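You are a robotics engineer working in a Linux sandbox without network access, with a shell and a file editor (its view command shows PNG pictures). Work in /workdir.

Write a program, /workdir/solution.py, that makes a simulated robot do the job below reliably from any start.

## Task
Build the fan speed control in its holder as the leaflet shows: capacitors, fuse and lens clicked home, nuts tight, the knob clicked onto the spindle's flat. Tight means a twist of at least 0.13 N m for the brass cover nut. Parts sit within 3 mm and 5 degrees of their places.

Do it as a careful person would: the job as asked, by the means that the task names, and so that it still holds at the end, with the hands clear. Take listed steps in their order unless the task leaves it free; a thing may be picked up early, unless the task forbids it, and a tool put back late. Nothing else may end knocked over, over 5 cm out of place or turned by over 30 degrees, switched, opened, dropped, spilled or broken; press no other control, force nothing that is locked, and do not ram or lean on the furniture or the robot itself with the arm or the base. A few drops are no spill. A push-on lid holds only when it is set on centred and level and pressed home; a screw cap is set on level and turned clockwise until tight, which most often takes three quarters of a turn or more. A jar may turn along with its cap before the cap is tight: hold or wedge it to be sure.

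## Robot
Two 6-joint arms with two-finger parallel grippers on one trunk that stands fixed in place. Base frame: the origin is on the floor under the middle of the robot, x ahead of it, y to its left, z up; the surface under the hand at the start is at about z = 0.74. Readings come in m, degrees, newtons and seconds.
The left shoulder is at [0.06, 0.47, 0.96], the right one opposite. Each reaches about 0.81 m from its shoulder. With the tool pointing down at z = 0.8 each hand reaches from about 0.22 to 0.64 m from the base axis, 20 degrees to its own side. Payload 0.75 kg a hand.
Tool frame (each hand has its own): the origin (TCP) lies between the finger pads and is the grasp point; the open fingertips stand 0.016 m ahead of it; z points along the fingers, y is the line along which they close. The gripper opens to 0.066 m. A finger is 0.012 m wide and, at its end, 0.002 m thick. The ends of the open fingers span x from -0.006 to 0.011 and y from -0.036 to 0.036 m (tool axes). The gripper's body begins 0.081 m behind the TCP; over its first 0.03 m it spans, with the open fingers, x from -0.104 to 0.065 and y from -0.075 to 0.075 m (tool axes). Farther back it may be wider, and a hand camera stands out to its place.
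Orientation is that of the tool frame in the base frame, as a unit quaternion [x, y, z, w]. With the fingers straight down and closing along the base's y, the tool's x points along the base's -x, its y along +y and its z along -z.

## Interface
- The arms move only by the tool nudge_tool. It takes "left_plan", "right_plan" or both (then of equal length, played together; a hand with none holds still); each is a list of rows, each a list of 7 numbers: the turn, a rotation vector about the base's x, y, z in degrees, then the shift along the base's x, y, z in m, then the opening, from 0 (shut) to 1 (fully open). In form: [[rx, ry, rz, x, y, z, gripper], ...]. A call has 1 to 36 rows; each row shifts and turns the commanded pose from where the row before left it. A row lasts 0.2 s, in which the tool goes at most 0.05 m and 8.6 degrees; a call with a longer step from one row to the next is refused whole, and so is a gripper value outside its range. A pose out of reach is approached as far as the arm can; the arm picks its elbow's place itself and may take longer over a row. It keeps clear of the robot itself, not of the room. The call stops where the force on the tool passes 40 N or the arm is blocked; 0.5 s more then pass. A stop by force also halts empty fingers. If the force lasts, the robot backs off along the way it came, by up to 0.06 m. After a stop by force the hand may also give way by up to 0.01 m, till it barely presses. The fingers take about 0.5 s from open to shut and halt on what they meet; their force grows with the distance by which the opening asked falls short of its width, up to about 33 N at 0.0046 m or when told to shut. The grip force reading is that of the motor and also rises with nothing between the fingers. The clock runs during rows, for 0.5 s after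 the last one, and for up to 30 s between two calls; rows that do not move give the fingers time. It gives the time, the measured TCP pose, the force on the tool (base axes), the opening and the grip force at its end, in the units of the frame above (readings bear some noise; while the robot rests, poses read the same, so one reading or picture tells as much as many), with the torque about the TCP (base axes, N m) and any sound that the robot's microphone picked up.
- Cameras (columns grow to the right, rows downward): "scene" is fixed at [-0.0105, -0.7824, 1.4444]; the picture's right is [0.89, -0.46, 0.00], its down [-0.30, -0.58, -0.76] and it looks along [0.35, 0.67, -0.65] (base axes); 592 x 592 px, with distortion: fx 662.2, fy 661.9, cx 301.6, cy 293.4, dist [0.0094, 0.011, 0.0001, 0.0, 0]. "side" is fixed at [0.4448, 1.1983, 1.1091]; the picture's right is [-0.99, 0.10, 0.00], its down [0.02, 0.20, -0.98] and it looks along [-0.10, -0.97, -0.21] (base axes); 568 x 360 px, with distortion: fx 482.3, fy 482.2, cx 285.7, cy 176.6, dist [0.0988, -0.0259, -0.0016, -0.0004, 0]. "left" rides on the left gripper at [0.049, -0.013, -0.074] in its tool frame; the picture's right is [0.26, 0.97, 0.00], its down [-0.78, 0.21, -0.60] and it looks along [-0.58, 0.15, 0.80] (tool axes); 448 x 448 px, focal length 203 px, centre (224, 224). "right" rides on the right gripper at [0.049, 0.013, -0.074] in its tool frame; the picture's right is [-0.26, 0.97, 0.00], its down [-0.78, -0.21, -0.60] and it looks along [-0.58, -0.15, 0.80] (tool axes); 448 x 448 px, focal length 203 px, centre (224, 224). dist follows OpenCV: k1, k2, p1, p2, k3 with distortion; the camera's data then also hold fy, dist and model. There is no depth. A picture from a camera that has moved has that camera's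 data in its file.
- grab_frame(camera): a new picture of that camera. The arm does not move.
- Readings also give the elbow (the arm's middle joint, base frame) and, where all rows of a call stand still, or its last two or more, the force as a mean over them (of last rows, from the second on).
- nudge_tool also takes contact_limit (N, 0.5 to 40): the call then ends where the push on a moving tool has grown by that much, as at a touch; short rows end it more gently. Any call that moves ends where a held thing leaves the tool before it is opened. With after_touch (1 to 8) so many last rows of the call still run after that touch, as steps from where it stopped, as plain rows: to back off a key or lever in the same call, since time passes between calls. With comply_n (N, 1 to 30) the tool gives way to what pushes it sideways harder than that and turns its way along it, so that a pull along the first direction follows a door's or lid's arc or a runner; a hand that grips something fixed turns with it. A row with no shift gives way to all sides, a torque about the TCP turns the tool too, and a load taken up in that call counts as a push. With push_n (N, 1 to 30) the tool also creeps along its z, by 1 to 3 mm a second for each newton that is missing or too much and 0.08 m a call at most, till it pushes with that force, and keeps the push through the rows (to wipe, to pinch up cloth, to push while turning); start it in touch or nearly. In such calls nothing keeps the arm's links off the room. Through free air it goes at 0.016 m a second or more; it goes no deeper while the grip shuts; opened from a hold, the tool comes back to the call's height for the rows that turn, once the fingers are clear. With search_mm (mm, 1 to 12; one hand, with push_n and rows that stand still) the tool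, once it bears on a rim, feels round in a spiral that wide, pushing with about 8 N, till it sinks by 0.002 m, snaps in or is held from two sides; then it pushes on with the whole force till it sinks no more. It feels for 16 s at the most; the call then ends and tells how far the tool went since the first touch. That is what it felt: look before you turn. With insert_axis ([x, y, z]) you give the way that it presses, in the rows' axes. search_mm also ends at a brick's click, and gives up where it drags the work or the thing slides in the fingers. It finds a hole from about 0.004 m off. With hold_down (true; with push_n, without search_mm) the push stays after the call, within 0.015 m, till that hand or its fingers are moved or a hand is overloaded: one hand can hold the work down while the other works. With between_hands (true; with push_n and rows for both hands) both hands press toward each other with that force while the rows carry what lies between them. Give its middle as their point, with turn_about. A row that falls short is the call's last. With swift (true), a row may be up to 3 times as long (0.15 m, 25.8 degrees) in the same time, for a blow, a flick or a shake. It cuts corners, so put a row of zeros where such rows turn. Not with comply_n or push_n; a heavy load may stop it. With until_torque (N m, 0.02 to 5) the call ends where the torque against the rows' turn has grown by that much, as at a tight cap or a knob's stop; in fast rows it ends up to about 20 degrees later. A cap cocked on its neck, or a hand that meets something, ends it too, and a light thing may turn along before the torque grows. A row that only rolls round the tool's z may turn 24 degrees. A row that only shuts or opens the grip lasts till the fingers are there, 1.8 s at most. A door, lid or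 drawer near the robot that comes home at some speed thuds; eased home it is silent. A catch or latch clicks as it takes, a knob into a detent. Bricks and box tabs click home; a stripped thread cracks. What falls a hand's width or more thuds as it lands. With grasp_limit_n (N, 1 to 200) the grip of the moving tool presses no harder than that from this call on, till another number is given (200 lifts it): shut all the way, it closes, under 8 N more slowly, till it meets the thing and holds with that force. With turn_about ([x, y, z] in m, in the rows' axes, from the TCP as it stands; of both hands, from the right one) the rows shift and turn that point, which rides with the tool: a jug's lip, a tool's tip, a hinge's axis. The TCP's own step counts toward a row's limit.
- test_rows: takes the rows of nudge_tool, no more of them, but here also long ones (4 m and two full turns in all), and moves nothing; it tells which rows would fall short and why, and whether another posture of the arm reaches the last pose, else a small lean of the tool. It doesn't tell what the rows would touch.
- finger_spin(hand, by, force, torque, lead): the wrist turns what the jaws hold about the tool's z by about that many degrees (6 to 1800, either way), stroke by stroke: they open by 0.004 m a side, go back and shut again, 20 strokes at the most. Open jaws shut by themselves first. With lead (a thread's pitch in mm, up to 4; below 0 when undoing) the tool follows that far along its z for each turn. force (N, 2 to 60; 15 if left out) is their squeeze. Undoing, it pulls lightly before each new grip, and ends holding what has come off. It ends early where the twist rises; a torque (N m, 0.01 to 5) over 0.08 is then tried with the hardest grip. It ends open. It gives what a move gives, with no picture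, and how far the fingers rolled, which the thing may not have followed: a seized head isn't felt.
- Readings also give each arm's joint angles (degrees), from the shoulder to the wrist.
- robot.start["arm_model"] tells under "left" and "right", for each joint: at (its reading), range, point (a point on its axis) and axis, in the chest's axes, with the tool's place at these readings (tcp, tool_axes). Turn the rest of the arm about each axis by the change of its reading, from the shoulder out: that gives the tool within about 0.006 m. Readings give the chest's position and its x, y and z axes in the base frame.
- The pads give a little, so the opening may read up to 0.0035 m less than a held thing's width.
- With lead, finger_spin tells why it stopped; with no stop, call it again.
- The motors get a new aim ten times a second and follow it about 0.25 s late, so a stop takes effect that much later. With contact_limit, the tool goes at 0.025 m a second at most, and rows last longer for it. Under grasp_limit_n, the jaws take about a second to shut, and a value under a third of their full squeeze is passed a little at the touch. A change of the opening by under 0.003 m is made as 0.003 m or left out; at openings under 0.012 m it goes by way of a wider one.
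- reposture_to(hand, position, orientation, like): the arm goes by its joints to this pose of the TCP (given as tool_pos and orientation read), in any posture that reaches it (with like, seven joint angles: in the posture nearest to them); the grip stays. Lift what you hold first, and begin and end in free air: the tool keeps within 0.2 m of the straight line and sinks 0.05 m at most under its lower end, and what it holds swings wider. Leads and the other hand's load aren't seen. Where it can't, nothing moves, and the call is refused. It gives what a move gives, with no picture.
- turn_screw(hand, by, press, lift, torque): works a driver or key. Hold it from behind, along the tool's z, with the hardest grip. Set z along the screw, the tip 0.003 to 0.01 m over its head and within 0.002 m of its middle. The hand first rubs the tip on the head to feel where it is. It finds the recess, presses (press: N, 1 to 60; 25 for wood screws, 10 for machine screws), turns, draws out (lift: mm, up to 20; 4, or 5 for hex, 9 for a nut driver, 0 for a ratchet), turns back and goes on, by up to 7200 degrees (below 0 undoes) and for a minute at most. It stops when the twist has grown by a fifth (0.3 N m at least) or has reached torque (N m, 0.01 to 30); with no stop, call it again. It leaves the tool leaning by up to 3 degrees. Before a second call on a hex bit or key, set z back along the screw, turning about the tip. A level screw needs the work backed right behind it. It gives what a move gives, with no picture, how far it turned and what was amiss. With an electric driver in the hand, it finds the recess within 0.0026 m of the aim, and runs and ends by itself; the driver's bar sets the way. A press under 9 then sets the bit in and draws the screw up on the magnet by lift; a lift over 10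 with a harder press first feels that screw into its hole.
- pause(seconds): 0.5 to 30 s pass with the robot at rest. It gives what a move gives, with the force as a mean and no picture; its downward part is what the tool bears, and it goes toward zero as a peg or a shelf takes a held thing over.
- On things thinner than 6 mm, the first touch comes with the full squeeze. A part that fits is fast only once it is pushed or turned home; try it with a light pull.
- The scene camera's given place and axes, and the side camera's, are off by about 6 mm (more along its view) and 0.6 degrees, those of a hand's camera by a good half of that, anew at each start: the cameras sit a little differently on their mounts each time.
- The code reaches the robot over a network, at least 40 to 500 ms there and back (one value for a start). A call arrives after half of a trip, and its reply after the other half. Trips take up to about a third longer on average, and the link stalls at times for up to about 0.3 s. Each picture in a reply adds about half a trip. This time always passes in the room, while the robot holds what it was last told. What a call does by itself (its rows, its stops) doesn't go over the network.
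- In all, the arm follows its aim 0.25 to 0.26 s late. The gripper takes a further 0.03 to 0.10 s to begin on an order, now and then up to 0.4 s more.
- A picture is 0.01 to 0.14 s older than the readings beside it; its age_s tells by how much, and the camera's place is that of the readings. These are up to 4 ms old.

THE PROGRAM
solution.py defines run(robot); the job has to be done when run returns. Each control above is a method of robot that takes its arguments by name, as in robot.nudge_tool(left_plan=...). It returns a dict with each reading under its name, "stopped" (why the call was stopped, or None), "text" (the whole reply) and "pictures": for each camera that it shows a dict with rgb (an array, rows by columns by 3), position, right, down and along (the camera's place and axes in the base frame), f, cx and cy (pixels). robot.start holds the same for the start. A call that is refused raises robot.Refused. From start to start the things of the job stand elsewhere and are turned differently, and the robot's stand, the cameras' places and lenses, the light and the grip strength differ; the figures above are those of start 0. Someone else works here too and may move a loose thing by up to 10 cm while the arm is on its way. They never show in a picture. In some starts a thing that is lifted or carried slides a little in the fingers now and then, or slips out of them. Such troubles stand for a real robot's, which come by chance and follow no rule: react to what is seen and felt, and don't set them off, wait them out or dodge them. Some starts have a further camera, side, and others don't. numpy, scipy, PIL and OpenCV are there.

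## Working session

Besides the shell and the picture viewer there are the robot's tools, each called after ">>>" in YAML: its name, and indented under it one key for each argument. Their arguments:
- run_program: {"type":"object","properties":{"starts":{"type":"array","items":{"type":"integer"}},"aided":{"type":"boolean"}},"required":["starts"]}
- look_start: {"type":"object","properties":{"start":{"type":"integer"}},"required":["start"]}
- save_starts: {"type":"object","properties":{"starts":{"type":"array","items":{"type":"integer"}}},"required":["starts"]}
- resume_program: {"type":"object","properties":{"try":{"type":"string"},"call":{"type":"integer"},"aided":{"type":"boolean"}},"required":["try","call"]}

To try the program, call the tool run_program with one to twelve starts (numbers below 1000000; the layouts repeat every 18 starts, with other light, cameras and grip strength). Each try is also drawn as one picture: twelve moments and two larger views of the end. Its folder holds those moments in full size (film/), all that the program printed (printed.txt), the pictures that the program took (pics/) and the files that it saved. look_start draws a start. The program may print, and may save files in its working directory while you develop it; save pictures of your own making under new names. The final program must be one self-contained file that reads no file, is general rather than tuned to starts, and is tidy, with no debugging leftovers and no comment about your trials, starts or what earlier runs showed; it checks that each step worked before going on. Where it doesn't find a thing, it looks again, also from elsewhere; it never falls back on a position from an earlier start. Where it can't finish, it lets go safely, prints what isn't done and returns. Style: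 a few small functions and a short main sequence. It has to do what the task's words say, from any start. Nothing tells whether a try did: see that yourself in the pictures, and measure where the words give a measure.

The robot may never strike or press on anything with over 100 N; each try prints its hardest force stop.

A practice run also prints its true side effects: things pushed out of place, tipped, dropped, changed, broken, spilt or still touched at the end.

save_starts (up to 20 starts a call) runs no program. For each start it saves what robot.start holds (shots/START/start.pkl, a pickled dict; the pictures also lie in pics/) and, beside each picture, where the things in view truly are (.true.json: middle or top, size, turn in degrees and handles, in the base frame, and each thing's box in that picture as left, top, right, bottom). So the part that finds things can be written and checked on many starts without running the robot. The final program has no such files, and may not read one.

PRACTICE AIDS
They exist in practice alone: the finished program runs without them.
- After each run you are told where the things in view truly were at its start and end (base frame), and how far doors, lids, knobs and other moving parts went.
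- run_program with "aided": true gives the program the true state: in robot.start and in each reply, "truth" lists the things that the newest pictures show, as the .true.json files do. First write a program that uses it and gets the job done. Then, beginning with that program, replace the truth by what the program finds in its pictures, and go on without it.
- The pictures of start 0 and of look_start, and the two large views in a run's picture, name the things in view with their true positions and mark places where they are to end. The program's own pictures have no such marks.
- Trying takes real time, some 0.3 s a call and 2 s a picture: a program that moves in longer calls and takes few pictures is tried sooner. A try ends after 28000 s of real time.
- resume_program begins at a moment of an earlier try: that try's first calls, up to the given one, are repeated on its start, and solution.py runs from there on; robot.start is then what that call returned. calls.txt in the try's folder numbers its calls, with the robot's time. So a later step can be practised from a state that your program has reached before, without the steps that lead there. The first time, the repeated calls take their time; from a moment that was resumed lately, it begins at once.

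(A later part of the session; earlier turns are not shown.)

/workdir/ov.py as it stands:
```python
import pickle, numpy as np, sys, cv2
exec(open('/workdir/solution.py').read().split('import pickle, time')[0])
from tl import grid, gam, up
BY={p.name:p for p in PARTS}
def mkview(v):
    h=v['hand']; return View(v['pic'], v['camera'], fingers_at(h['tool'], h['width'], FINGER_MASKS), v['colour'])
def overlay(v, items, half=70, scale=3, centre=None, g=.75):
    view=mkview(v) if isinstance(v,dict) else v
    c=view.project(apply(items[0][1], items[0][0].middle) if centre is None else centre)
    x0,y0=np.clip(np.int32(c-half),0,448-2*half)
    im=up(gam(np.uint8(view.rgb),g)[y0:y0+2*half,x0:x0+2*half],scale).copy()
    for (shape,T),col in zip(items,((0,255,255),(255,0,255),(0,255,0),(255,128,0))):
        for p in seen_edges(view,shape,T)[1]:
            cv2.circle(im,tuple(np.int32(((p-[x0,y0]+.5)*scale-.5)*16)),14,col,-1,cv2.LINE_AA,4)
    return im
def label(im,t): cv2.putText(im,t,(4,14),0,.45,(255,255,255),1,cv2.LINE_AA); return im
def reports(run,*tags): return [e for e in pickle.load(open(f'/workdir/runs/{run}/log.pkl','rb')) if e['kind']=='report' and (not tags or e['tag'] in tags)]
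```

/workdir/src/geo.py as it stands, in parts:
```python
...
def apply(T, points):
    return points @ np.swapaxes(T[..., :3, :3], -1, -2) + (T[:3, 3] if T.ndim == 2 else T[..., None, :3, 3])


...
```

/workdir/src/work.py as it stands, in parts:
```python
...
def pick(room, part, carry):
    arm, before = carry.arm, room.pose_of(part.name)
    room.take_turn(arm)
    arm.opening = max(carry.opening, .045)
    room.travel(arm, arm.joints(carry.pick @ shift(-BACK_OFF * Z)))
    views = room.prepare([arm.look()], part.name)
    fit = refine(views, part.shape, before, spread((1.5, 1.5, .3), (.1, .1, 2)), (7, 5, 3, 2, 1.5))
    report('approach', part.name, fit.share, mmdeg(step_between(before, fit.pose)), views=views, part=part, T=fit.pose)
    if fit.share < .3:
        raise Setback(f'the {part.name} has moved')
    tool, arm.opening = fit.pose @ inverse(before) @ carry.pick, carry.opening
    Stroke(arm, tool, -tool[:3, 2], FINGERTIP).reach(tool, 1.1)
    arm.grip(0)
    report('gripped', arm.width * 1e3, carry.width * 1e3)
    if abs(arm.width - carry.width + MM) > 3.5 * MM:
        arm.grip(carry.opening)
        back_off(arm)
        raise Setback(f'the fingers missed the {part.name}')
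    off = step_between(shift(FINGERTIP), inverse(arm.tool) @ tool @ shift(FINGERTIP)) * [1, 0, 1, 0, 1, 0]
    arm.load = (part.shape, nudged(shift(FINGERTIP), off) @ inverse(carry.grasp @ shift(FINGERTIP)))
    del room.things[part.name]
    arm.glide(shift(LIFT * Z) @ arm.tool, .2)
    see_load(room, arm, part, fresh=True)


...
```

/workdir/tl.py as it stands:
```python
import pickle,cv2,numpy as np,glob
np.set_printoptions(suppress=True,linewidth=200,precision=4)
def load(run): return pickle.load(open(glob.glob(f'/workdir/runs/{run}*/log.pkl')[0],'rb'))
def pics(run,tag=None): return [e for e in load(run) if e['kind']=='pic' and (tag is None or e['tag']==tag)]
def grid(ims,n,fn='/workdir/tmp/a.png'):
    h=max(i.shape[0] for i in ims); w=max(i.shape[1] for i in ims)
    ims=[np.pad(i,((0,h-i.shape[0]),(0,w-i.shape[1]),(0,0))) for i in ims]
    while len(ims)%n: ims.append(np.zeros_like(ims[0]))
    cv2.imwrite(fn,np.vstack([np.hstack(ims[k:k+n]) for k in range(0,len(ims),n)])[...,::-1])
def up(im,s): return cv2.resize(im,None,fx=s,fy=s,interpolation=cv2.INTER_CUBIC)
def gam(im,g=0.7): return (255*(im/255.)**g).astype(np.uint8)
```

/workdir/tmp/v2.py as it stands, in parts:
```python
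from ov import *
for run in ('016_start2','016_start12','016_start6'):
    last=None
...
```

```bash
cd /workdir && cat tmp/e11.py | head -60; grep -l search_mm runs/*/solution.py
```

```text
def raw(arm, rows, **o):
    r = arm.robot.nudge_tool(**{f'{arm.side}_plan': [list(x) + [arm.opening / FULL_WIDTH] for x in rows]}, **o); arm.read(r); return r
def seat1(room, arm, part, place):
    home = line_up(room, arm, part, place)
    held = arm.load[1]; tool = home @ inverse(held); tip = held[:3, 3]
    off = lambda: mmdeg(step_between(home, arm.tool @ held))
    report('hover', off()); checkpoint(room, 'hover', part.name)
    t = CLOCK[0]
    r = raw(arm, [[0] * 6] * 3, push_n=part.press or 8, search_mm=3, insert_axis=[0, 0, -1])
    print('   ', [l for l in r['text'].split('\n') if not re.match('(left|right)[_ ]|clock|chest', l)])
    report('searched', CLOCK[0] - t, off(), arm.force)
    arm.aim, arm.anchored = arm.q, False
    see_load(room, arm, part)
    report('by eye', mmdeg(step_between(home, arm.tool @ arm.load[1])))
    let_go(room, arm, part)
    arm.anchor()
    report('after', [(t['centre'], t['yaw'], t['tilt']) for t in truth(part.name.split()[-2:][0] + ' ') + truth('control base')], view=arm.look())
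    room.fitted.add(part.name)
def run(robot):
    t0 = time.time()
    room = Room(robot)
    try:
        get_to_know(room); print('real', time.time() - t0); checkpoint(room, 'known')
        for part in PARTS[:4]:
            try:
                for n in range(4):
                    locate(room, part)
                    c = next_carry(room, part, room.pose_of('base') @ part.place)
                    report('carry', part.name, c.arm.side, c.width * 1e3, describe(c.pick), describe(c.target @ c.grasp), c.last)
                    pick(room, part, c)
                    if c.last:
                        seat1(room, c.arm, part, inverse(room.pose_of('base')) @ c.target); break
                    put(room, c.arm, part, c.target)
            except Setback as e:
                report('SETBACK', str(e))
                if any(a.load for a in room.arms): break
            checkpoint(room, 'done', part.name)
    except Exception: traceback.print_exc(file=__import__('sys').stdout)
    finally:
        dump(); print('real', time.time() - t0)
    print('\n' * 40)
runs/013_start0/solution.py
runs/013_start1/solution.py
runs/013_start4/solution.py
```

```bash
cd /workdir && for s in 0 1 4; do echo == $s; grep -A5 " hover " runs/013_start$s/printed.txt | grep -v "CK\|new key\|^--\|load" | cut -c1-330; done; ls tmp/c*.py; head -c 1500 tmp/c4.py
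```

```text
== 0
  340 hover [ 1.18  0.47  8.45 -0.15 -0.23 -0.22]
  343 STOPPED stopped in row 3 (right hand): it sank and bears again, or is held from two sides; the commanded pose is now the measured one
    ['the right tool went since the first touch: [0.0052, 0.006, -0.0065]', 'stopped in row 3 (right hand): it sank and bears again, or is held from two sides; the commanded pose is now the measured one']
  343 searched 3.3 [ 6.12  8.9  -0.07  0.1  -2.17  0.49] [-0.8  0.5  2.4]
== 1
  306 hover [ 0.01 -0.19  7.33 -0.05 -0.03  0.16]
  316 SOUND ['heard: snap']
  316 STOPPED stopped in row 3 (left hand): it sank and bears again, or is held from two sides; the commanded pose is now the measured one
    ['the left tool went since the first touch: [0.0012, 0.0008, -0.0062]', 'heard: snap', 'stopped in row 3 (left hand): it sank and bears again, or is held from two sides; the commanded pose is now the measured one']
  472 hover [-0.43 -1.05  8.08 -0.6   0.33 -0.  ]
  484 SOUND ['heard: snap']
  484 STOPPED stopped in row 3 (left hand): it sank and bears again, or is held from two sides; the commanded pose is now the measured one
    ['the left tool went since the first touch: [-0.0003, 0.0026, -0.0063]', 'heard: snap', 'stopped in row 3 (left hand): it sank and bears again, or is held from two sides; the commanded pose is now the measured one']
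  484 searched 11.5 [-0.25 -0.14  0.22 -3.48 -0.12 -0.86] [-3.7  1.9  1.9]
  623 hover [-0.17  1.22  6.53  0.23 -0.91 -0.39]
  629 SOUND ['heard: snap']
  629 STOPPED stopped in row 3 (left hand): it sank and bears again, or is held from two sides; the commanded pose is now the measured one
    ['the left tool went since the first touch: [0.0004, -0.0016, -0.0059]', 'heard: snap', 'stopped in row 3 (left hand): it sank and bears again, or is held from two sides; the commanded pose is now the measured one']
  629 searched 5.9 [ 1.82 -0.77 -2.71 -1.18 -4.87  0.88] [-3.3  2.7  2.5]
  776 hover [-0.07  0.22  7.03 -0.48  0.1   0.31]
  780 STOPPED stopped in row 3 (left hand): it sank and bears again, or is held from two sides; the commanded pose is now the measured one
    ['the left tool went since the first touch: [0.0048, -0.001, -0.0071]', 'stopped in row 3 (left hand): it sank and bears again, or is held from two sides; the commanded pose is now the measured one']
  780 searched 4.4 [ 9.91 -5.13 -4.19 -3.75 -1.36  0.41] [-1.1  0.1  1.1]
  780 by eye [ 9.99 -6.29 -6.61 -9.03 -1.46 -0.16]
== 4
  321 hover [ 0.45 -0.83  7.1  -0.03  0.28  0.12]
    ['the left tool went since the first touch: [-0.0022, 0.0054, -0.0006]']
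  339 searched 17.5 [-0.49  2.06  5.3  -2.14 -1.87 -2.87] [ 1.4 -7.  11.5]
  339 by eye [-0.75  2.01  5.05 -1.62 -0.95 -2.86]
  473 hover [0.04 0.36 7.97 0.1  0.19 0.27]
    ['the left tool went since the first touch: [0.0, 0.0011, -0.0034]']
  490 searched 17.4 [ 0.83 -0.38  2.73 -1.23 -0.9  -0.78] [-10.6   5.6  13.7]
  490 by eye [ 0.86 -0.51  2.65 -1.43 -0.87 -0.54]
  496 after [([0.465, 0.073, 0.776], -90.0, 1), ([0.465, 0.03, 0.779], -90.0, 0)]
  559 hover [ 0.33  0.02  8.07 -0.19  0.27 -0.1 ]
  565 STOPPED stopped in row 3 (left hand): it sank and bears again, or is held from two sides; the commanded pose is now the measured one
    ['the left tool went since the first touch: [-0.0026, 0.0033, -0.0051]', 'stopped in row 3 (left hand): it sank and bears again, or is held from two sides; the commanded pose is now the measured one']
  565 searched 5.7 [-1.94  3.4  -1.22 -0.51 -1.25 -0.47] [-0.9  2.7  1.6]
tmp/c1.py
tmp/c2.py
tmp/c3.py
tmp/c4.py
tmp/c5.py
tmp/c6.py
tmp/c7.py
import pickle, numpy as np, cv2
exec(open('solution.py').read().split('import pickle, time')[0])
np.set_printoptions(suppress=True, linewidth=220, precision=2, sign=' ', floatmode='fixed')
sh=np.array([.06,.47,.96])
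q0=joints_for(sh,hand_pose([.5, .1, .93], 0, 38, 180)); print(q0)
J=np.radians(jacobian(sh,q0))*np.repeat([1e3,57.3],3)[:,None]; print(J)
for s in (1,):
    o=pickle.load(open(f'runs/012_start{s}/out.pkl','rb'))
    a=np.array(o[0,'stair'])
    for i in range(1,len(a)):
        print(i,a[i,6:12]-a[i-1,6:12], 'a-q',a[i,:6]-a[i,6:12], 'cart',J@(a[i,6:12]-a[i,:6]), a[i,12:15])
for s in (1,7):
    o=pickle.load(open(f'runs/012_start{s}/out.pkl','rb'))
    b=np.array(o[0,'come']); print((J@b[:,6:12].T).T)
```

```bash
cd /workdir && tail -45 runs/012_start1/solution.py | cut -c1-220; ./py tmp/c4.py | cut -c1-170 | head -90
```

```text
Arm.read = _rd
_command = Arm.command
def _cm(self, aims, **o):
    _command(self, aims, **o); LOG[-1].update(aim=self.aim, sent=True, load=self.load is not None)
Arm.command = _cm
def dump(): pickle.dump(LOG, open('log.pkl', 'wb'))
def truth(name, tr=None):
    tr = tr or TRUTH[0] or []; tr = tr['things'] if isinstance(tr, dict) else tr
    return [t for t in tr if name in t['name']]
def describe(T):
    z = T[:3, 2]; return 'h%.0f t%.0f %s' % (np.degrees(np.arctan2(z[1], z[0])), np.degrees(np.arccos(-z[2])), 'top' if T[2, 0] > 0 else 'low')
def mmdeg(step): return step * np.repeat([1e3, 57.3], 3)
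def run(robot):
    room = Room(robot); out = {}
    try:
        for arm in room.arms: arm.anchor()
        room.park(room.arms[0])
        arm = room.arms[1]
        for pi, T in enumerate((hand_pose([.5, .1, .93], 0, 38, 180), hand_pose([.45, .1, .93], -60, 20, 0))):
            q0 = arm.joints(T)
            arm.follow([q0]); arm.anchor()
            centre = q0 + arm.lead(q0, np.zeros(6))
            def go(aims, tag):
                arm.command(list(aims)); out.setdefault((pi, tag), []).append(np.r_[arm.aim - centre, arm.q - q0, arm.force, arm.torque])
            size = np.array([.08, .14, .1, .12, .1, .12])
            for k in list(range(0, 14)) + list(range(14, -14, -1)) + list(range(-14, 8)):
                go([centre + k * size], 'stair')
            rng = np.random.default_rng(0)
            band = np.array([.26, .8, .4, .3, .25, .4])
            for n in range(16):
                s = np.array([1, 1, -1, 1, -1, 1]) * (1 if n % 2 else -1)
                far = [1.2, .5][n // 2 % 2]; rows = [3, 10][n // 4 % 2]
                start = centre - s * (band + far)
                go([start] * 3, 'back')
                go(np.linspace(centre + s * (band - far), centre + s * band, rows), 'come')
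            for n in range(8):
                go([centre + rng.normal(size=6) * .7], 'kick')
                amp = np.linspace(2.6, .6, [8, 16][n % 2])
                go([centre + band * a * (-1) ** i for i, a in enumerate(amp)] + [centre], 'dither')
            for n in range(8):
                go([centre + rng.normal(size=6) * .7], 'kick2')
                amp = np.repeat(np.linspace(2., .8, 8) * (-1) ** np.arange(8), 2)
                go([centre + band * a for i, a in enumerate(amp)] + [centre], 'dither2')
    except Exception: traceback.print_exc(file=__import__('sys').stdout)
    pickle.dump(out, open('out.pkl', 'wb'))
[-49.41  30.73  78.76  37.50  50.17 111.22]
[[ 6.46 -0.34 -2.92  1.97 -0.99  0.00]
 [ 7.68  0.40  3.41  0.97  3.25 -0.00]
 [-0.00 -9.90 -6.33  1.54 -0.78  0.00]
 [ 0.00  0.76  0.76  0.61  0.73  0.62]
 [ 0.00  0.65  0.65 -0.72  0.36  0.00]
 [ 1.00  0.00  0.00 -0.33  0.57 -0.79]]
1 [ 0.01 -0.02 -0.04 -0.01 -0.11  0.06] a-q [ 0.10  0.09  0.03  0.22  0.01  0.07] cart [-0.91 -1.15  0.81 -0.29  0.07  0.03] [-1.00  1.40 -1.50]
2 [ 0.03  0.04 -0.10  0.24  0.28  0.05] a-q [ 0.15  0.19  0.24  0.10 -0.16  0.14] cart [-0.55 -1.60  3.12 -0.35 -0.15  0.09] [-1.80  2.30 -1.10]
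3 [ 0.01 -0.00  0.10  0.25 -0.25 -0.04] a-q [ 0.22  0.33  0.24 -0.04  0.19  0.30] cart [-0.36 -3.23  5.02 -0.74 -0.47 -0.10] [ 2.60 -4.00  1.30]
4 [ 0.01 -0.02  0.09 -0.18  0.34  0.51] a-q [ 0.29  0.49  0.25  0.27 -0.05 -0.09] cart [-1.57 -3.41  6.04 -0.64 -0.28 -0.24] [-0.70  1.30  0.30]
5 [ 0.14 -0.00  0.03  0.31 -0.12 -0.01] a-q [ 0.23  0.64  0.32  0.08  0.17  0.04] cart [-0.35 -3.74  8.33 -0.92 -0.62 -0.27] [ 0.30  0.00  1.30]
6 [ 0.00  0.01  0.21  0.36 -0.03 -0.02] a-q [ 0.31  0.76  0.21 -0.16  0.29  0.18] cart [-0.56 -4.20  9.34 -0.97 -0.85 -0.39] [ 1.30 -2.00  2.10]
7 [ 0.14  0.10  0.08 -0.01  0.30  0.09] a-q [ 0.26  0.80  0.23 -0.03  0.10  0.21] cart [-0.56 -3.36  9.52 -0.97 -0.73 -0.15] [-1.40  0.50  1.40]
8 [ 0.02  0.04  0.01  0.00 -0.01  0.10] a-q [ 0.32  0.90  0.32  0.09  0.21  0.23] cart [-0.75 -4.64 11.03 -1.28 -0.81 -0.22] [ 0.00  0.20  2.30]
9 [ 0.10  0.32 -0.02  0.04  0.04  0.13] a-q [ 0.30  0.72  0.44  0.17  0.27  0.22] cart [-0.45 -5.10  9.90 -1.32 -0.73 -0.22] [-1.70  0.00  1.70]
10 [ 0.17  0.20  0.03 -0.04  0.17  0.29] a-q [ 0.21  0.67  0.51  0.33  0.20  0.06] cart [-0.09 -4.60  9.49 -1.28 -0.60 -0.17] [-1.40  1.30  2.40]
11 [-0.02  0.11 -0.02  0.62  0.21 -0.02] a-q [ 0.31  0.70  0.63 -0.17  0.09  0.20] cart [ 0.50 -4.93 11.24 -1.10 -1.02 -0.26] [ 0.60 -0.90  2.30]
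12 [ 0.02  0.22  0.21  0.09  0.00 -0.01] a-q [ 0.37  0.62  0.52 -0.14  0.19  0.33] cart [-0.16 -5.33  9.80 -1.12 -0.91 -0.26] [ 0.00 -1.00  1.90]
13 [ 0.17  0.06  0.13 -0.01  0.02  0.16] a-q [ 0.27  0.70  0.49 -0.01  0.27  0.29] cart [ 0.20 -4.93 10.26 -1.28 -0.88 -0.20] [-0.10 -0.50  1.90]
14 [ 0.02  0.13  0.27  0.13 -0.02 -0.02] a-q [ 0.33  0.71  0.32 -0.01  0.39  0.42] cart [-0.56 -5.22  9.41 -1.33 -0.82 -0.23] [-0.10 -0.50  2.30]
15 [ 0.03  0.00 -0.00 -0.07  0.32  0.14] a-q [ 0.23  0.57  0.22 -0.06 -0.03  0.17] cart [-0.53 -2.58  7.12 -0.65 -0.55 -0.10] [-2.10  0.20  1.30]
16 [-0.01  0.02 -0.00  0.06 -0.06 -0.04] a-q [ 0.16  0.41  0.13 -0.24 -0.07  0.09] cart [-0.11 -1.33  5.13 -0.26 -0.49 -0.13] [-1.70  2.20  1.00]
17 [ 0.00 -0.03  0.03 -0.09 -0.34 -0.13] a-q [ 0.08  0.30 -0.00 -0.27  0.17  0.10] cart [ 0.31 -0.98  3.49 -0.24 -0.45 -0.19] [-0.90  0.30 -0.70]
18 [-0.00  0.02 -0.05 -0.08  0.08 -0.18] a-q [-0.00  0.14 -0.06 -0.31 -0.01  0.15] cart [ 0.49  0.49  1.47  0.04 -0.27  0.03] [ 2.00 -1.80 -0.80]
19 [-0.00 -0.02  0.01 -0.12 -0.01 -0.03] a-q [-0.08  0.01 -0.17 -0.31 -0.11  0.07] cart [ 0.53  1.83 -0.53  0.34 -0.08  0.09] [-1.30  2.40  0.40]
20 [-0.01  0.00 -0.04 -0.13 -0.01 -0.13] a-q [-0.15 -0.13 -0.23 -0.30 -0.20  0.07] cart [ 0.62  2.90 -2.43  0.56  0.09  0.22] [-1.00  1.60 -0.40]
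21 [-0.02  0.01 -0.13 -0.34 -0.37 -0.02] a-q [-0.21 -0.28 -0.20 -0.08  0.07 -0.03] cart [ 0.91  2.24 -3.84  0.37  0.23  0.12] [ 0.90 -1.00 -2.20]
22 [-0.06 -0.02 -0.39 -0.32  0.25  0.08] a-q [-0.24 -0.40  0.09  0.12 -0.28 -0.23] cart [ 1.13  2.45 -3.81  0.51  0.39  0.25] [-0.70  2.60 -3.00]
23 [-0.10 -0.03 -0.04 -0.02 -0.05 -0.00] a-q [-0.21 -0.51  0.03  0.02 -0.33 -0.35] cart [ 0.92  2.80 -5.18  0.82  0.45  0.14] [-1.90  0.90 -2.30]
24 [-0.08 -0.03  0.02  0.00 -0.32 -0.01] a-q [-0.21 -0.63 -0.09 -0.11 -0.11 -0.46] cart [ 1.02  2.66 -6.67  0.97  0.43 -0.12] [ 0.00  0.70 -2.90]
25 [-0.07 -0.03 -0.40 -0.51  0.19 -0.10] a-q [-0.23 -0.73  0.21  0.28 -0.40 -0.47] cart [ 0.91  2.35 -6.64  0.81  0.68  0.18] [ 0.10  0.00 -3.10]
26 [-0.12 -0.05  0.00  0.12 -0.38 -0.18] a-q [-0.18 -0.83  0.11  0.03 -0.12 -0.41] cart [ 1.05  1.72 -7.61  0.86  0.53 -0.06] [ 3.50 -3.30 -3.00]
27 [-0.05 -0.26 -0.05 -0.02 -0.12 -0.33] a-q [-0.21 -0.71  0.06 -0.07 -0.11 -0.20] cart [ 1.33  2.12 -6.61  0.74  0.41  0.09] [ 4.00 -3.40 -2.60]
28 [-0.03 -0.12  0.00  0.08  0.00 -0.41] a-q [-0.26 -0.73 -0.04 -0.27 -0.21  0.09] cart [ 1.63  3.37 -7.23  0.85  0.38  0.36] [ 4.00 -3.90 -2.30]
29 [-0.02 -0.21 -0.03 -0.64 -0.09  0.12] a-q [-0.32 -0.65 -0.11  0.25 -0.21 -0.15] cart [ 0.82  3.56 -7.74  0.68  0.75  0.41] [ 1.30 -1.80 -3.60]
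30 [-0.03 -0.04 -0.04 -0.04 -0.11  0.03] a-q [-0.37 -0.75 -0.17  0.17 -0.20 -0.31] cart [ 1.13  4.21 -8.94  0.93  0.79  0.30] [ 0.00  0.90 -4.00]
31 [-0.17 -0.10 -0.08  0.02 -0.39 -0.12] a-q [-0.28 -0.79 -0.18  0.02  0.09 -0.31] cart [ 1.04  2.75 -8.94  0.84  0.62 -0.01] [ 2.50 -2.30 -3.60]
32 [-0.13 -0.04  0.01 -0.02 -0.00 -0.00] a-q [-0.23 -0.89 -0.29 -0.08 -0.00 -0.43] cart [  0.47   3.19 -10.56   1.21   0.72  -0.13] [ 2.00 -0.40 -3.60]
33 [-0.05 -0.13 -0.11  0.09 -0.03 -0.51] a-q [-0.26 -0.90 -0.28 -0.29 -0.07 -0.03] cart [  1.06   3.86 -10.36   1.15   0.59   0.18] [ 0.60  1.10 -2.80]
34 [-0.12 -0.30 -0.20 -0.29 -0.09  0.01] a-q [-0.22 -0.75 -0.18 -0.12 -0.09 -0.16] cart [ 0.79  3.01 -8.41  0.94  0.55  0.10] [-0.60  0.00 -3.20]
35 [-0.09 -0.03 -0.14 -0.17 -0.02  0.02] a-q [-0.21 -0.86 -0.14 -0.07 -0.17 -0.30] cart [ 0.61  3.06 -9.44  1.12  0.66  0.05] [ 1.20  1.10 -4.00]
36 [-0.05 -0.13 -0.03  0.17 -0.13 -0.61] a-q [-0.24 -0.87 -0.21 -0.36 -0.14  0.19] cart [ 1.19  3.68 -9.49  1.03  0.49  0.34] [ 3.00 -3.20 -2.30]
37 [ 0.01 -0.29 -0.03 -0.48 -0.52 -0.02] a-q [-0.33 -0.71 -0.28 -0.00  0.28  0.09] cart [ 1.33  2.82 -8.61  0.49  0.54  0.23] [ 2.50 -3.40 -2.60]
38 [ 0.00 -0.03 -0.14 -0.32  0.24  0.12] a-q [-0.41 -0.83 -0.24  0.20 -0.06 -0.15] cart [  1.23   4.27 -10.03   0.82   0.85   0.39] [-0.30  0.00 -3.90]
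39 [-0.01 -0.27 -0.05  0.01 -0.45  0.03] a-q [-0.48 -0.69 -0.29  0.07  0.30 -0.29] cart [ 2.21  3.95 -8.56  0.67  0.58  0.11] [ 4.10 -4.40 -2.80]
40 [-0.17 -0.04 -0.36 -0.10  0.34 -0.06] a-q [-0.40 -0.80 -0.03  0.04 -0.15 -0.35] cart [ 1.98  3.90 -8.26  0.92  0.62  0.22] [-0.40  0.80 -4.00]
41 [-0.24 -0.03 -0.02 -0.04 -0.12 -0.06] a-q [-0.24 -0.91 -0.11 -0.04 -0.12 -0.41] cart [ 0.89  3.01 -9.73  1.14  0.68 -0.03] [ 0.80 -0.70 -2.80]
42 [-0.01 -0.26 -0.09 -0.27 -0.05 -0.22] a-q [-0.31 -0.79 -0.11  0.11 -0.17 -0.31] cart [ 1.03  3.55 -8.82  0.93  0.73  0.20] [ 2.50 -2.20 -3.10]
43 [-0.00 -0.04  0.03  0.02 -0.19 -0.09] a-q [-0.23 -0.61 -0.04  0.21  0.12 -0.10] cart [ 0.86  1.55 -6.55  0.34  0.53  0.15] [ 2.70 -3.40 -2.10]
44 [-0.03 -0.00  0.00  0.20  0.22  0.03] a-q [-0.12 -0.47  0.06  0.13 -0.00 -0.01] cart [ 0.54  0.81 -4.49  0.24  0.36  0.16] [ 4.50 -3.60 -1.60]
45 [-0.00 -0.04  0.34  0.26 -0.40 -0.01] a-q [-0.04 -0.29 -0.19 -0.01  0.50  0.12] cart [ 0.13 -0.56 -3.68 -0.08  0.13 -0.16] [ 6.50 -6.00 -0.20]
46 [ 0.02 -0.00  0.02  0.24  0.33  0.00] a-q [ 0.02 -0.15 -0.11 -0.12  0.27  0.24] cart [ 0.01 -0.52 -1.77 -0.08 -0.02 -0.03] [ 3.30 -4.10 -0.50]
47 [-0.01 -0.01  0.02  0.36  0.07 -0.03] a-q [ 0.12 -0.00 -0.03 -0.36  0.31  0.38] cart [ 0.18 -1.44  0.56 -0.22 -0.35 -0.11] [ 2.40 -4.40  0.50]
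48 [ 0.02 -0.02  0.03  0.00  0.41  0.01] a-q [ 0.17  0.15  0.04 -0.24 -0.00  0.50] cart [-0.47 -1.30  2.15 -0.31 -0.30  0.14] [-0.50  0.20 -0.10]
49 [-0.01  0.02 -0.00 -0.02  0.19  0.19] a-q [ 0.27  0.27  0.14 -0.10 -0.09  0.43] cart [-1.10 -2.24  3.70 -0.45 -0.31  0.09] [-0.80  1.40  0.20]
50 [ 0.01  0.03 -0.03  0.01 -0.09  0.00] a-q [ 0.33  0.38  0.27  0.01  0.10  0.54] cart [-1.13 -3.96  5.59 -0.91 -0.46  0.05] [ 2.10 -2.70  1.50]
51 [ 0.28 -0.03  0.06 -0.09  0.21  0.39] a-q [ 0.13  0.55  0.31  0.22 -0.02  0.28] cart [-0.18 -2.43  7.06 -0.94 -0.40  0.17] [-0.70 -0.30  1.60]
52 [-0.02  0.00  0.02  0.63  0.08  0.02] a-q [ 0.22  0.68  0.39 -0.29  0.00  0.37] cart [ 0.49 -3.05  9.68 -0.87 -0.91 -0.03] [ 0.60 -2.00  1.70]
53 [ 0.02 -0.00  0.55  0.08 -0.12 -0.00] a-q [ 0.28  0.83 -0.06 -0.25  0.23  0.49] cart [-0.99 -2.78  8.38 -0.90 -0.76 -0.11] [-1.40  0.70  1.20]
54 [ 0.04  0.05  0.00 -0.03  0.03 -0.02] a-q [ 0.32  0.92  0.04 -0.10  0.29  0.63] cart [-1.14 -3.80  9.70 -1.27 -0.80 -0.03] [-0.90  0.40  1.40]
55 [ 0.04  0.20  0.03  0.03  0.29  0.18] a-q [ 0.36  0.85  0.11 -0.01  0.11  0.57] cart [-1.59 -3.84  9.27 -1.15 -0.68  0.02] [-1.50  0.30  0.70]
56 [ 0.18  0.31 -0.05  0.01  0.19  0.30] a-q [ 0.26  0.69  0.26  0.10  0.02  0.38] cart [-0.87 -3.32  8.29 -1.03 -0.55  0.06] [-2.20  1.40  0.20]
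57 [ 0.20  0.09  0.05 -0.03 -0.16  0.00] a-q [ 0.14  0.74  0.31  0.25  0.28  0.50] cart [ 0.01 -3.58  9.09 -1.46 -0.60  0.18] [-0.50 -0.80  2.50]
58 [ 0.01  0.13  0.23  0.45  0.17  0.20] a-q [ 0.21  0.75  0.18 -0.08  0.21  0.42] cart [-0.22 -3.11  8.82 -1.06 -0.73 -0.03] [-0.90  0.60  0.70]
59 [ 0.03  0.10  0.00 -0.02  0.11  0.08] a-q [ 0.26  0.79  0.27  0.06  0.20  0.45] cart [-0.53 -3.94  9.63 -1.27 -0.72  0.00] [-0.20  1.10  2.00]
60 [ 0.12  0.21 -0.01  0.02  0.40  0.41] a-q [ 0.22  0.72  0.38  0.16 -0.10  0.16] cart [-0.45 -3.09  9.24 -0.96 -0.57  0.02] [-2.90  2.20  0.40]
61 [ 0.04  0.03  0.02 -0.06 -0.04  0.05] a-q [ 0.26  0.83  0.46  0.34  0.04  0.23] cart [-0.69 -4.35 10.65 -1.36 -0.61  0.01] [-0.50  0.20  0.90]
62 [-0.00  0.21  0.05  0.72  0.15 -0.01] a-q [ 0.34  0.76  0.51 -0.26 -0.00  0.36] cart [ 0.02 -4.41 11.13 -1.03 -1.01 -0.14] [ 0.30 -0.80  2.10]
63 [ 0.03  0.37  0.09  0.05  0.20  0.09] a-q [ 0.39  0.53  0.52 -0.19 -0.10  0.40] cart [-0.57 -4.49  8.71 -0.85 -0.78 -0.08] [-2.00  2.50  1.30]
[[-0.42 -0.39  1.10 -0.26 -0.14  0.01]
 [ 0.40 -1.37  0.01  0.07 -0.16 -0.05]
 [-1.20 -0.58  0.18 -0.03 -0.07  0.18]
 [ 0.77  0.02 -0.38  0.11 -0.04 -0.09]
 [ 0.58  1.91  0.80 -0.01 -0.14  0.12]
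 [ 0.70 -1.29  0.89  0.09 -0.18 -0.46]
 [-0.19  0.21  1.10 -0.05  0.10  0.20]
 [ 0.79 -0.60 -0.11  0.20 -0.11 -0.26]
 [-1.62  0.83 -0.01  0.08  0.35  0.36]
 [-0.10 -0.29 -1.31  0.11 -0.10 -0.01]
 [-0.08 -0.70  0.48 -0.04 -0.06  0.32]
 [ 0.63 -1.21 -0.31  0.14 -0.21 -0.11]
 [ 0.72  0.11  0.01 -0.03 -0.02  0.05]
 [ 1.00  0.23 -0.69  0.11 -0.30 -0.03]
 [ 0.28 -0.17  1.39 -0.01 -0.20  0.19]
 [ 1.50 -1.58  0.10  0.12 -0.24 -0.37]]
[[-0.17  0.38  0.39 -0.12  0.01  0.33]
 [-0.21 -0.09  0.10 -0.09 -0.33 -0.01]
 [-0.91  0.41 -0.61 -0.07  0.22  0.56]
 [ 0.91 -0.78 -0.11  0.09 -0.08 -0.39]
```

```bash
cd /workdir && cat > tmp/v1.py <<'E'
from ov import *
ims=[]
for run,t0,t1 in (('016_start9',750,800),('016_start4',0,2000),('016_start1',800,840)):
    n=0
    for e in reports(run,'approach','load'):
        if t0<e['t']<t1 and e['part']=='fuse' and n<6:
            n+=1
            v=mkview(e['views'][0])
            im=overlay(v,[(BY['fuse'].shape,e['T'])]+([(BY['fuse'].shape,e['held'])] if 'held' in e else []),half=55,scale=3,g=1.3)
            tr=[t for t in (e['views'][0]['truth'] or []) if 'fuse' in t['name']]
            print(run,e['t'],e['tag'],[(t['centre'],t['yaw'],t['tilt']) for t in tr], apply(e['T'],BY['fuse'].shape.middle).round(4), np.degrees(np.arccos(e['T'][2,2])).round(1))
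            ims.append(label(im,f"{run} {e['t']:.0f} {e['tag']}"))
grid(ims,4)
E
./py tmp/v1.py
```

```text
016_start9 758.4 approach [([0.45, -0.038, 0.746], 164.0, 90)] [ 0.4598 -0.0419  0.7467] 90.4
016_start9 770.1 load [([0.458, -0.039, 0.783], 14.0, 88)] [ 0.4675 -0.0435  0.784 ] 88.1
016_start9 781.0 load [([0.561, 0.152, 0.804], 90.0, 6)] [0.5708 0.1506 0.8084] 3.1
016_start9 789.2 load [([0.563, 0.148, 0.781], 88.0, 7)] [0.5723 0.1473 0.7875] 1.8
016_start4 651.9 approach [([0.52, -0.103, 0.747], 38.0, 99)] [ 0.5236 -0.1043  0.7462] 98.7
016_start4 663.6 load [([0.521, -0.105, 0.782], 43.0, 99)] [ 0.5253 -0.1064  0.7816] 98.7
016_start4 668.0 load [([0.347, 0.029, 0.77], 74.0, 90)] [0.3513 0.0279 0.7697] 89.9
016_start4 716.6 approach [([0.351, 0.03, 0.746], 75.0, 90)] [0.3554 0.0279 0.7462] 90.1
016_start4 728.3 load [([0.351, 0.029, 0.783], 108.0, 91)] [0.3556 0.0275 0.7825] 90.1
016_start4 741.5 load [([0.464, 0.102, 0.803], 90.0, 3)] [0.4686 0.0974 0.7955] 8.2
016_start1 802.5 approach [([0.451, 0.026, 0.746], 90.0, 90)] [0.4502 0.0263 0.7458] 89.9
016_start1 816.9 load [([0.451, 0.025, 0.78], 91.0, 92)] [0.45   0.0255 0.7792] 89.6
016_start1 829.4 load [([0.566, 0.101, 0.806], 90.0, 3)] [0.5648 0.1015 0.8061] 0.2
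016_start1 837.0 load [([0.566, 0.099, 0.786], 90.0, 3)] [0.5653 0.0986 0.7858] 0.8
```

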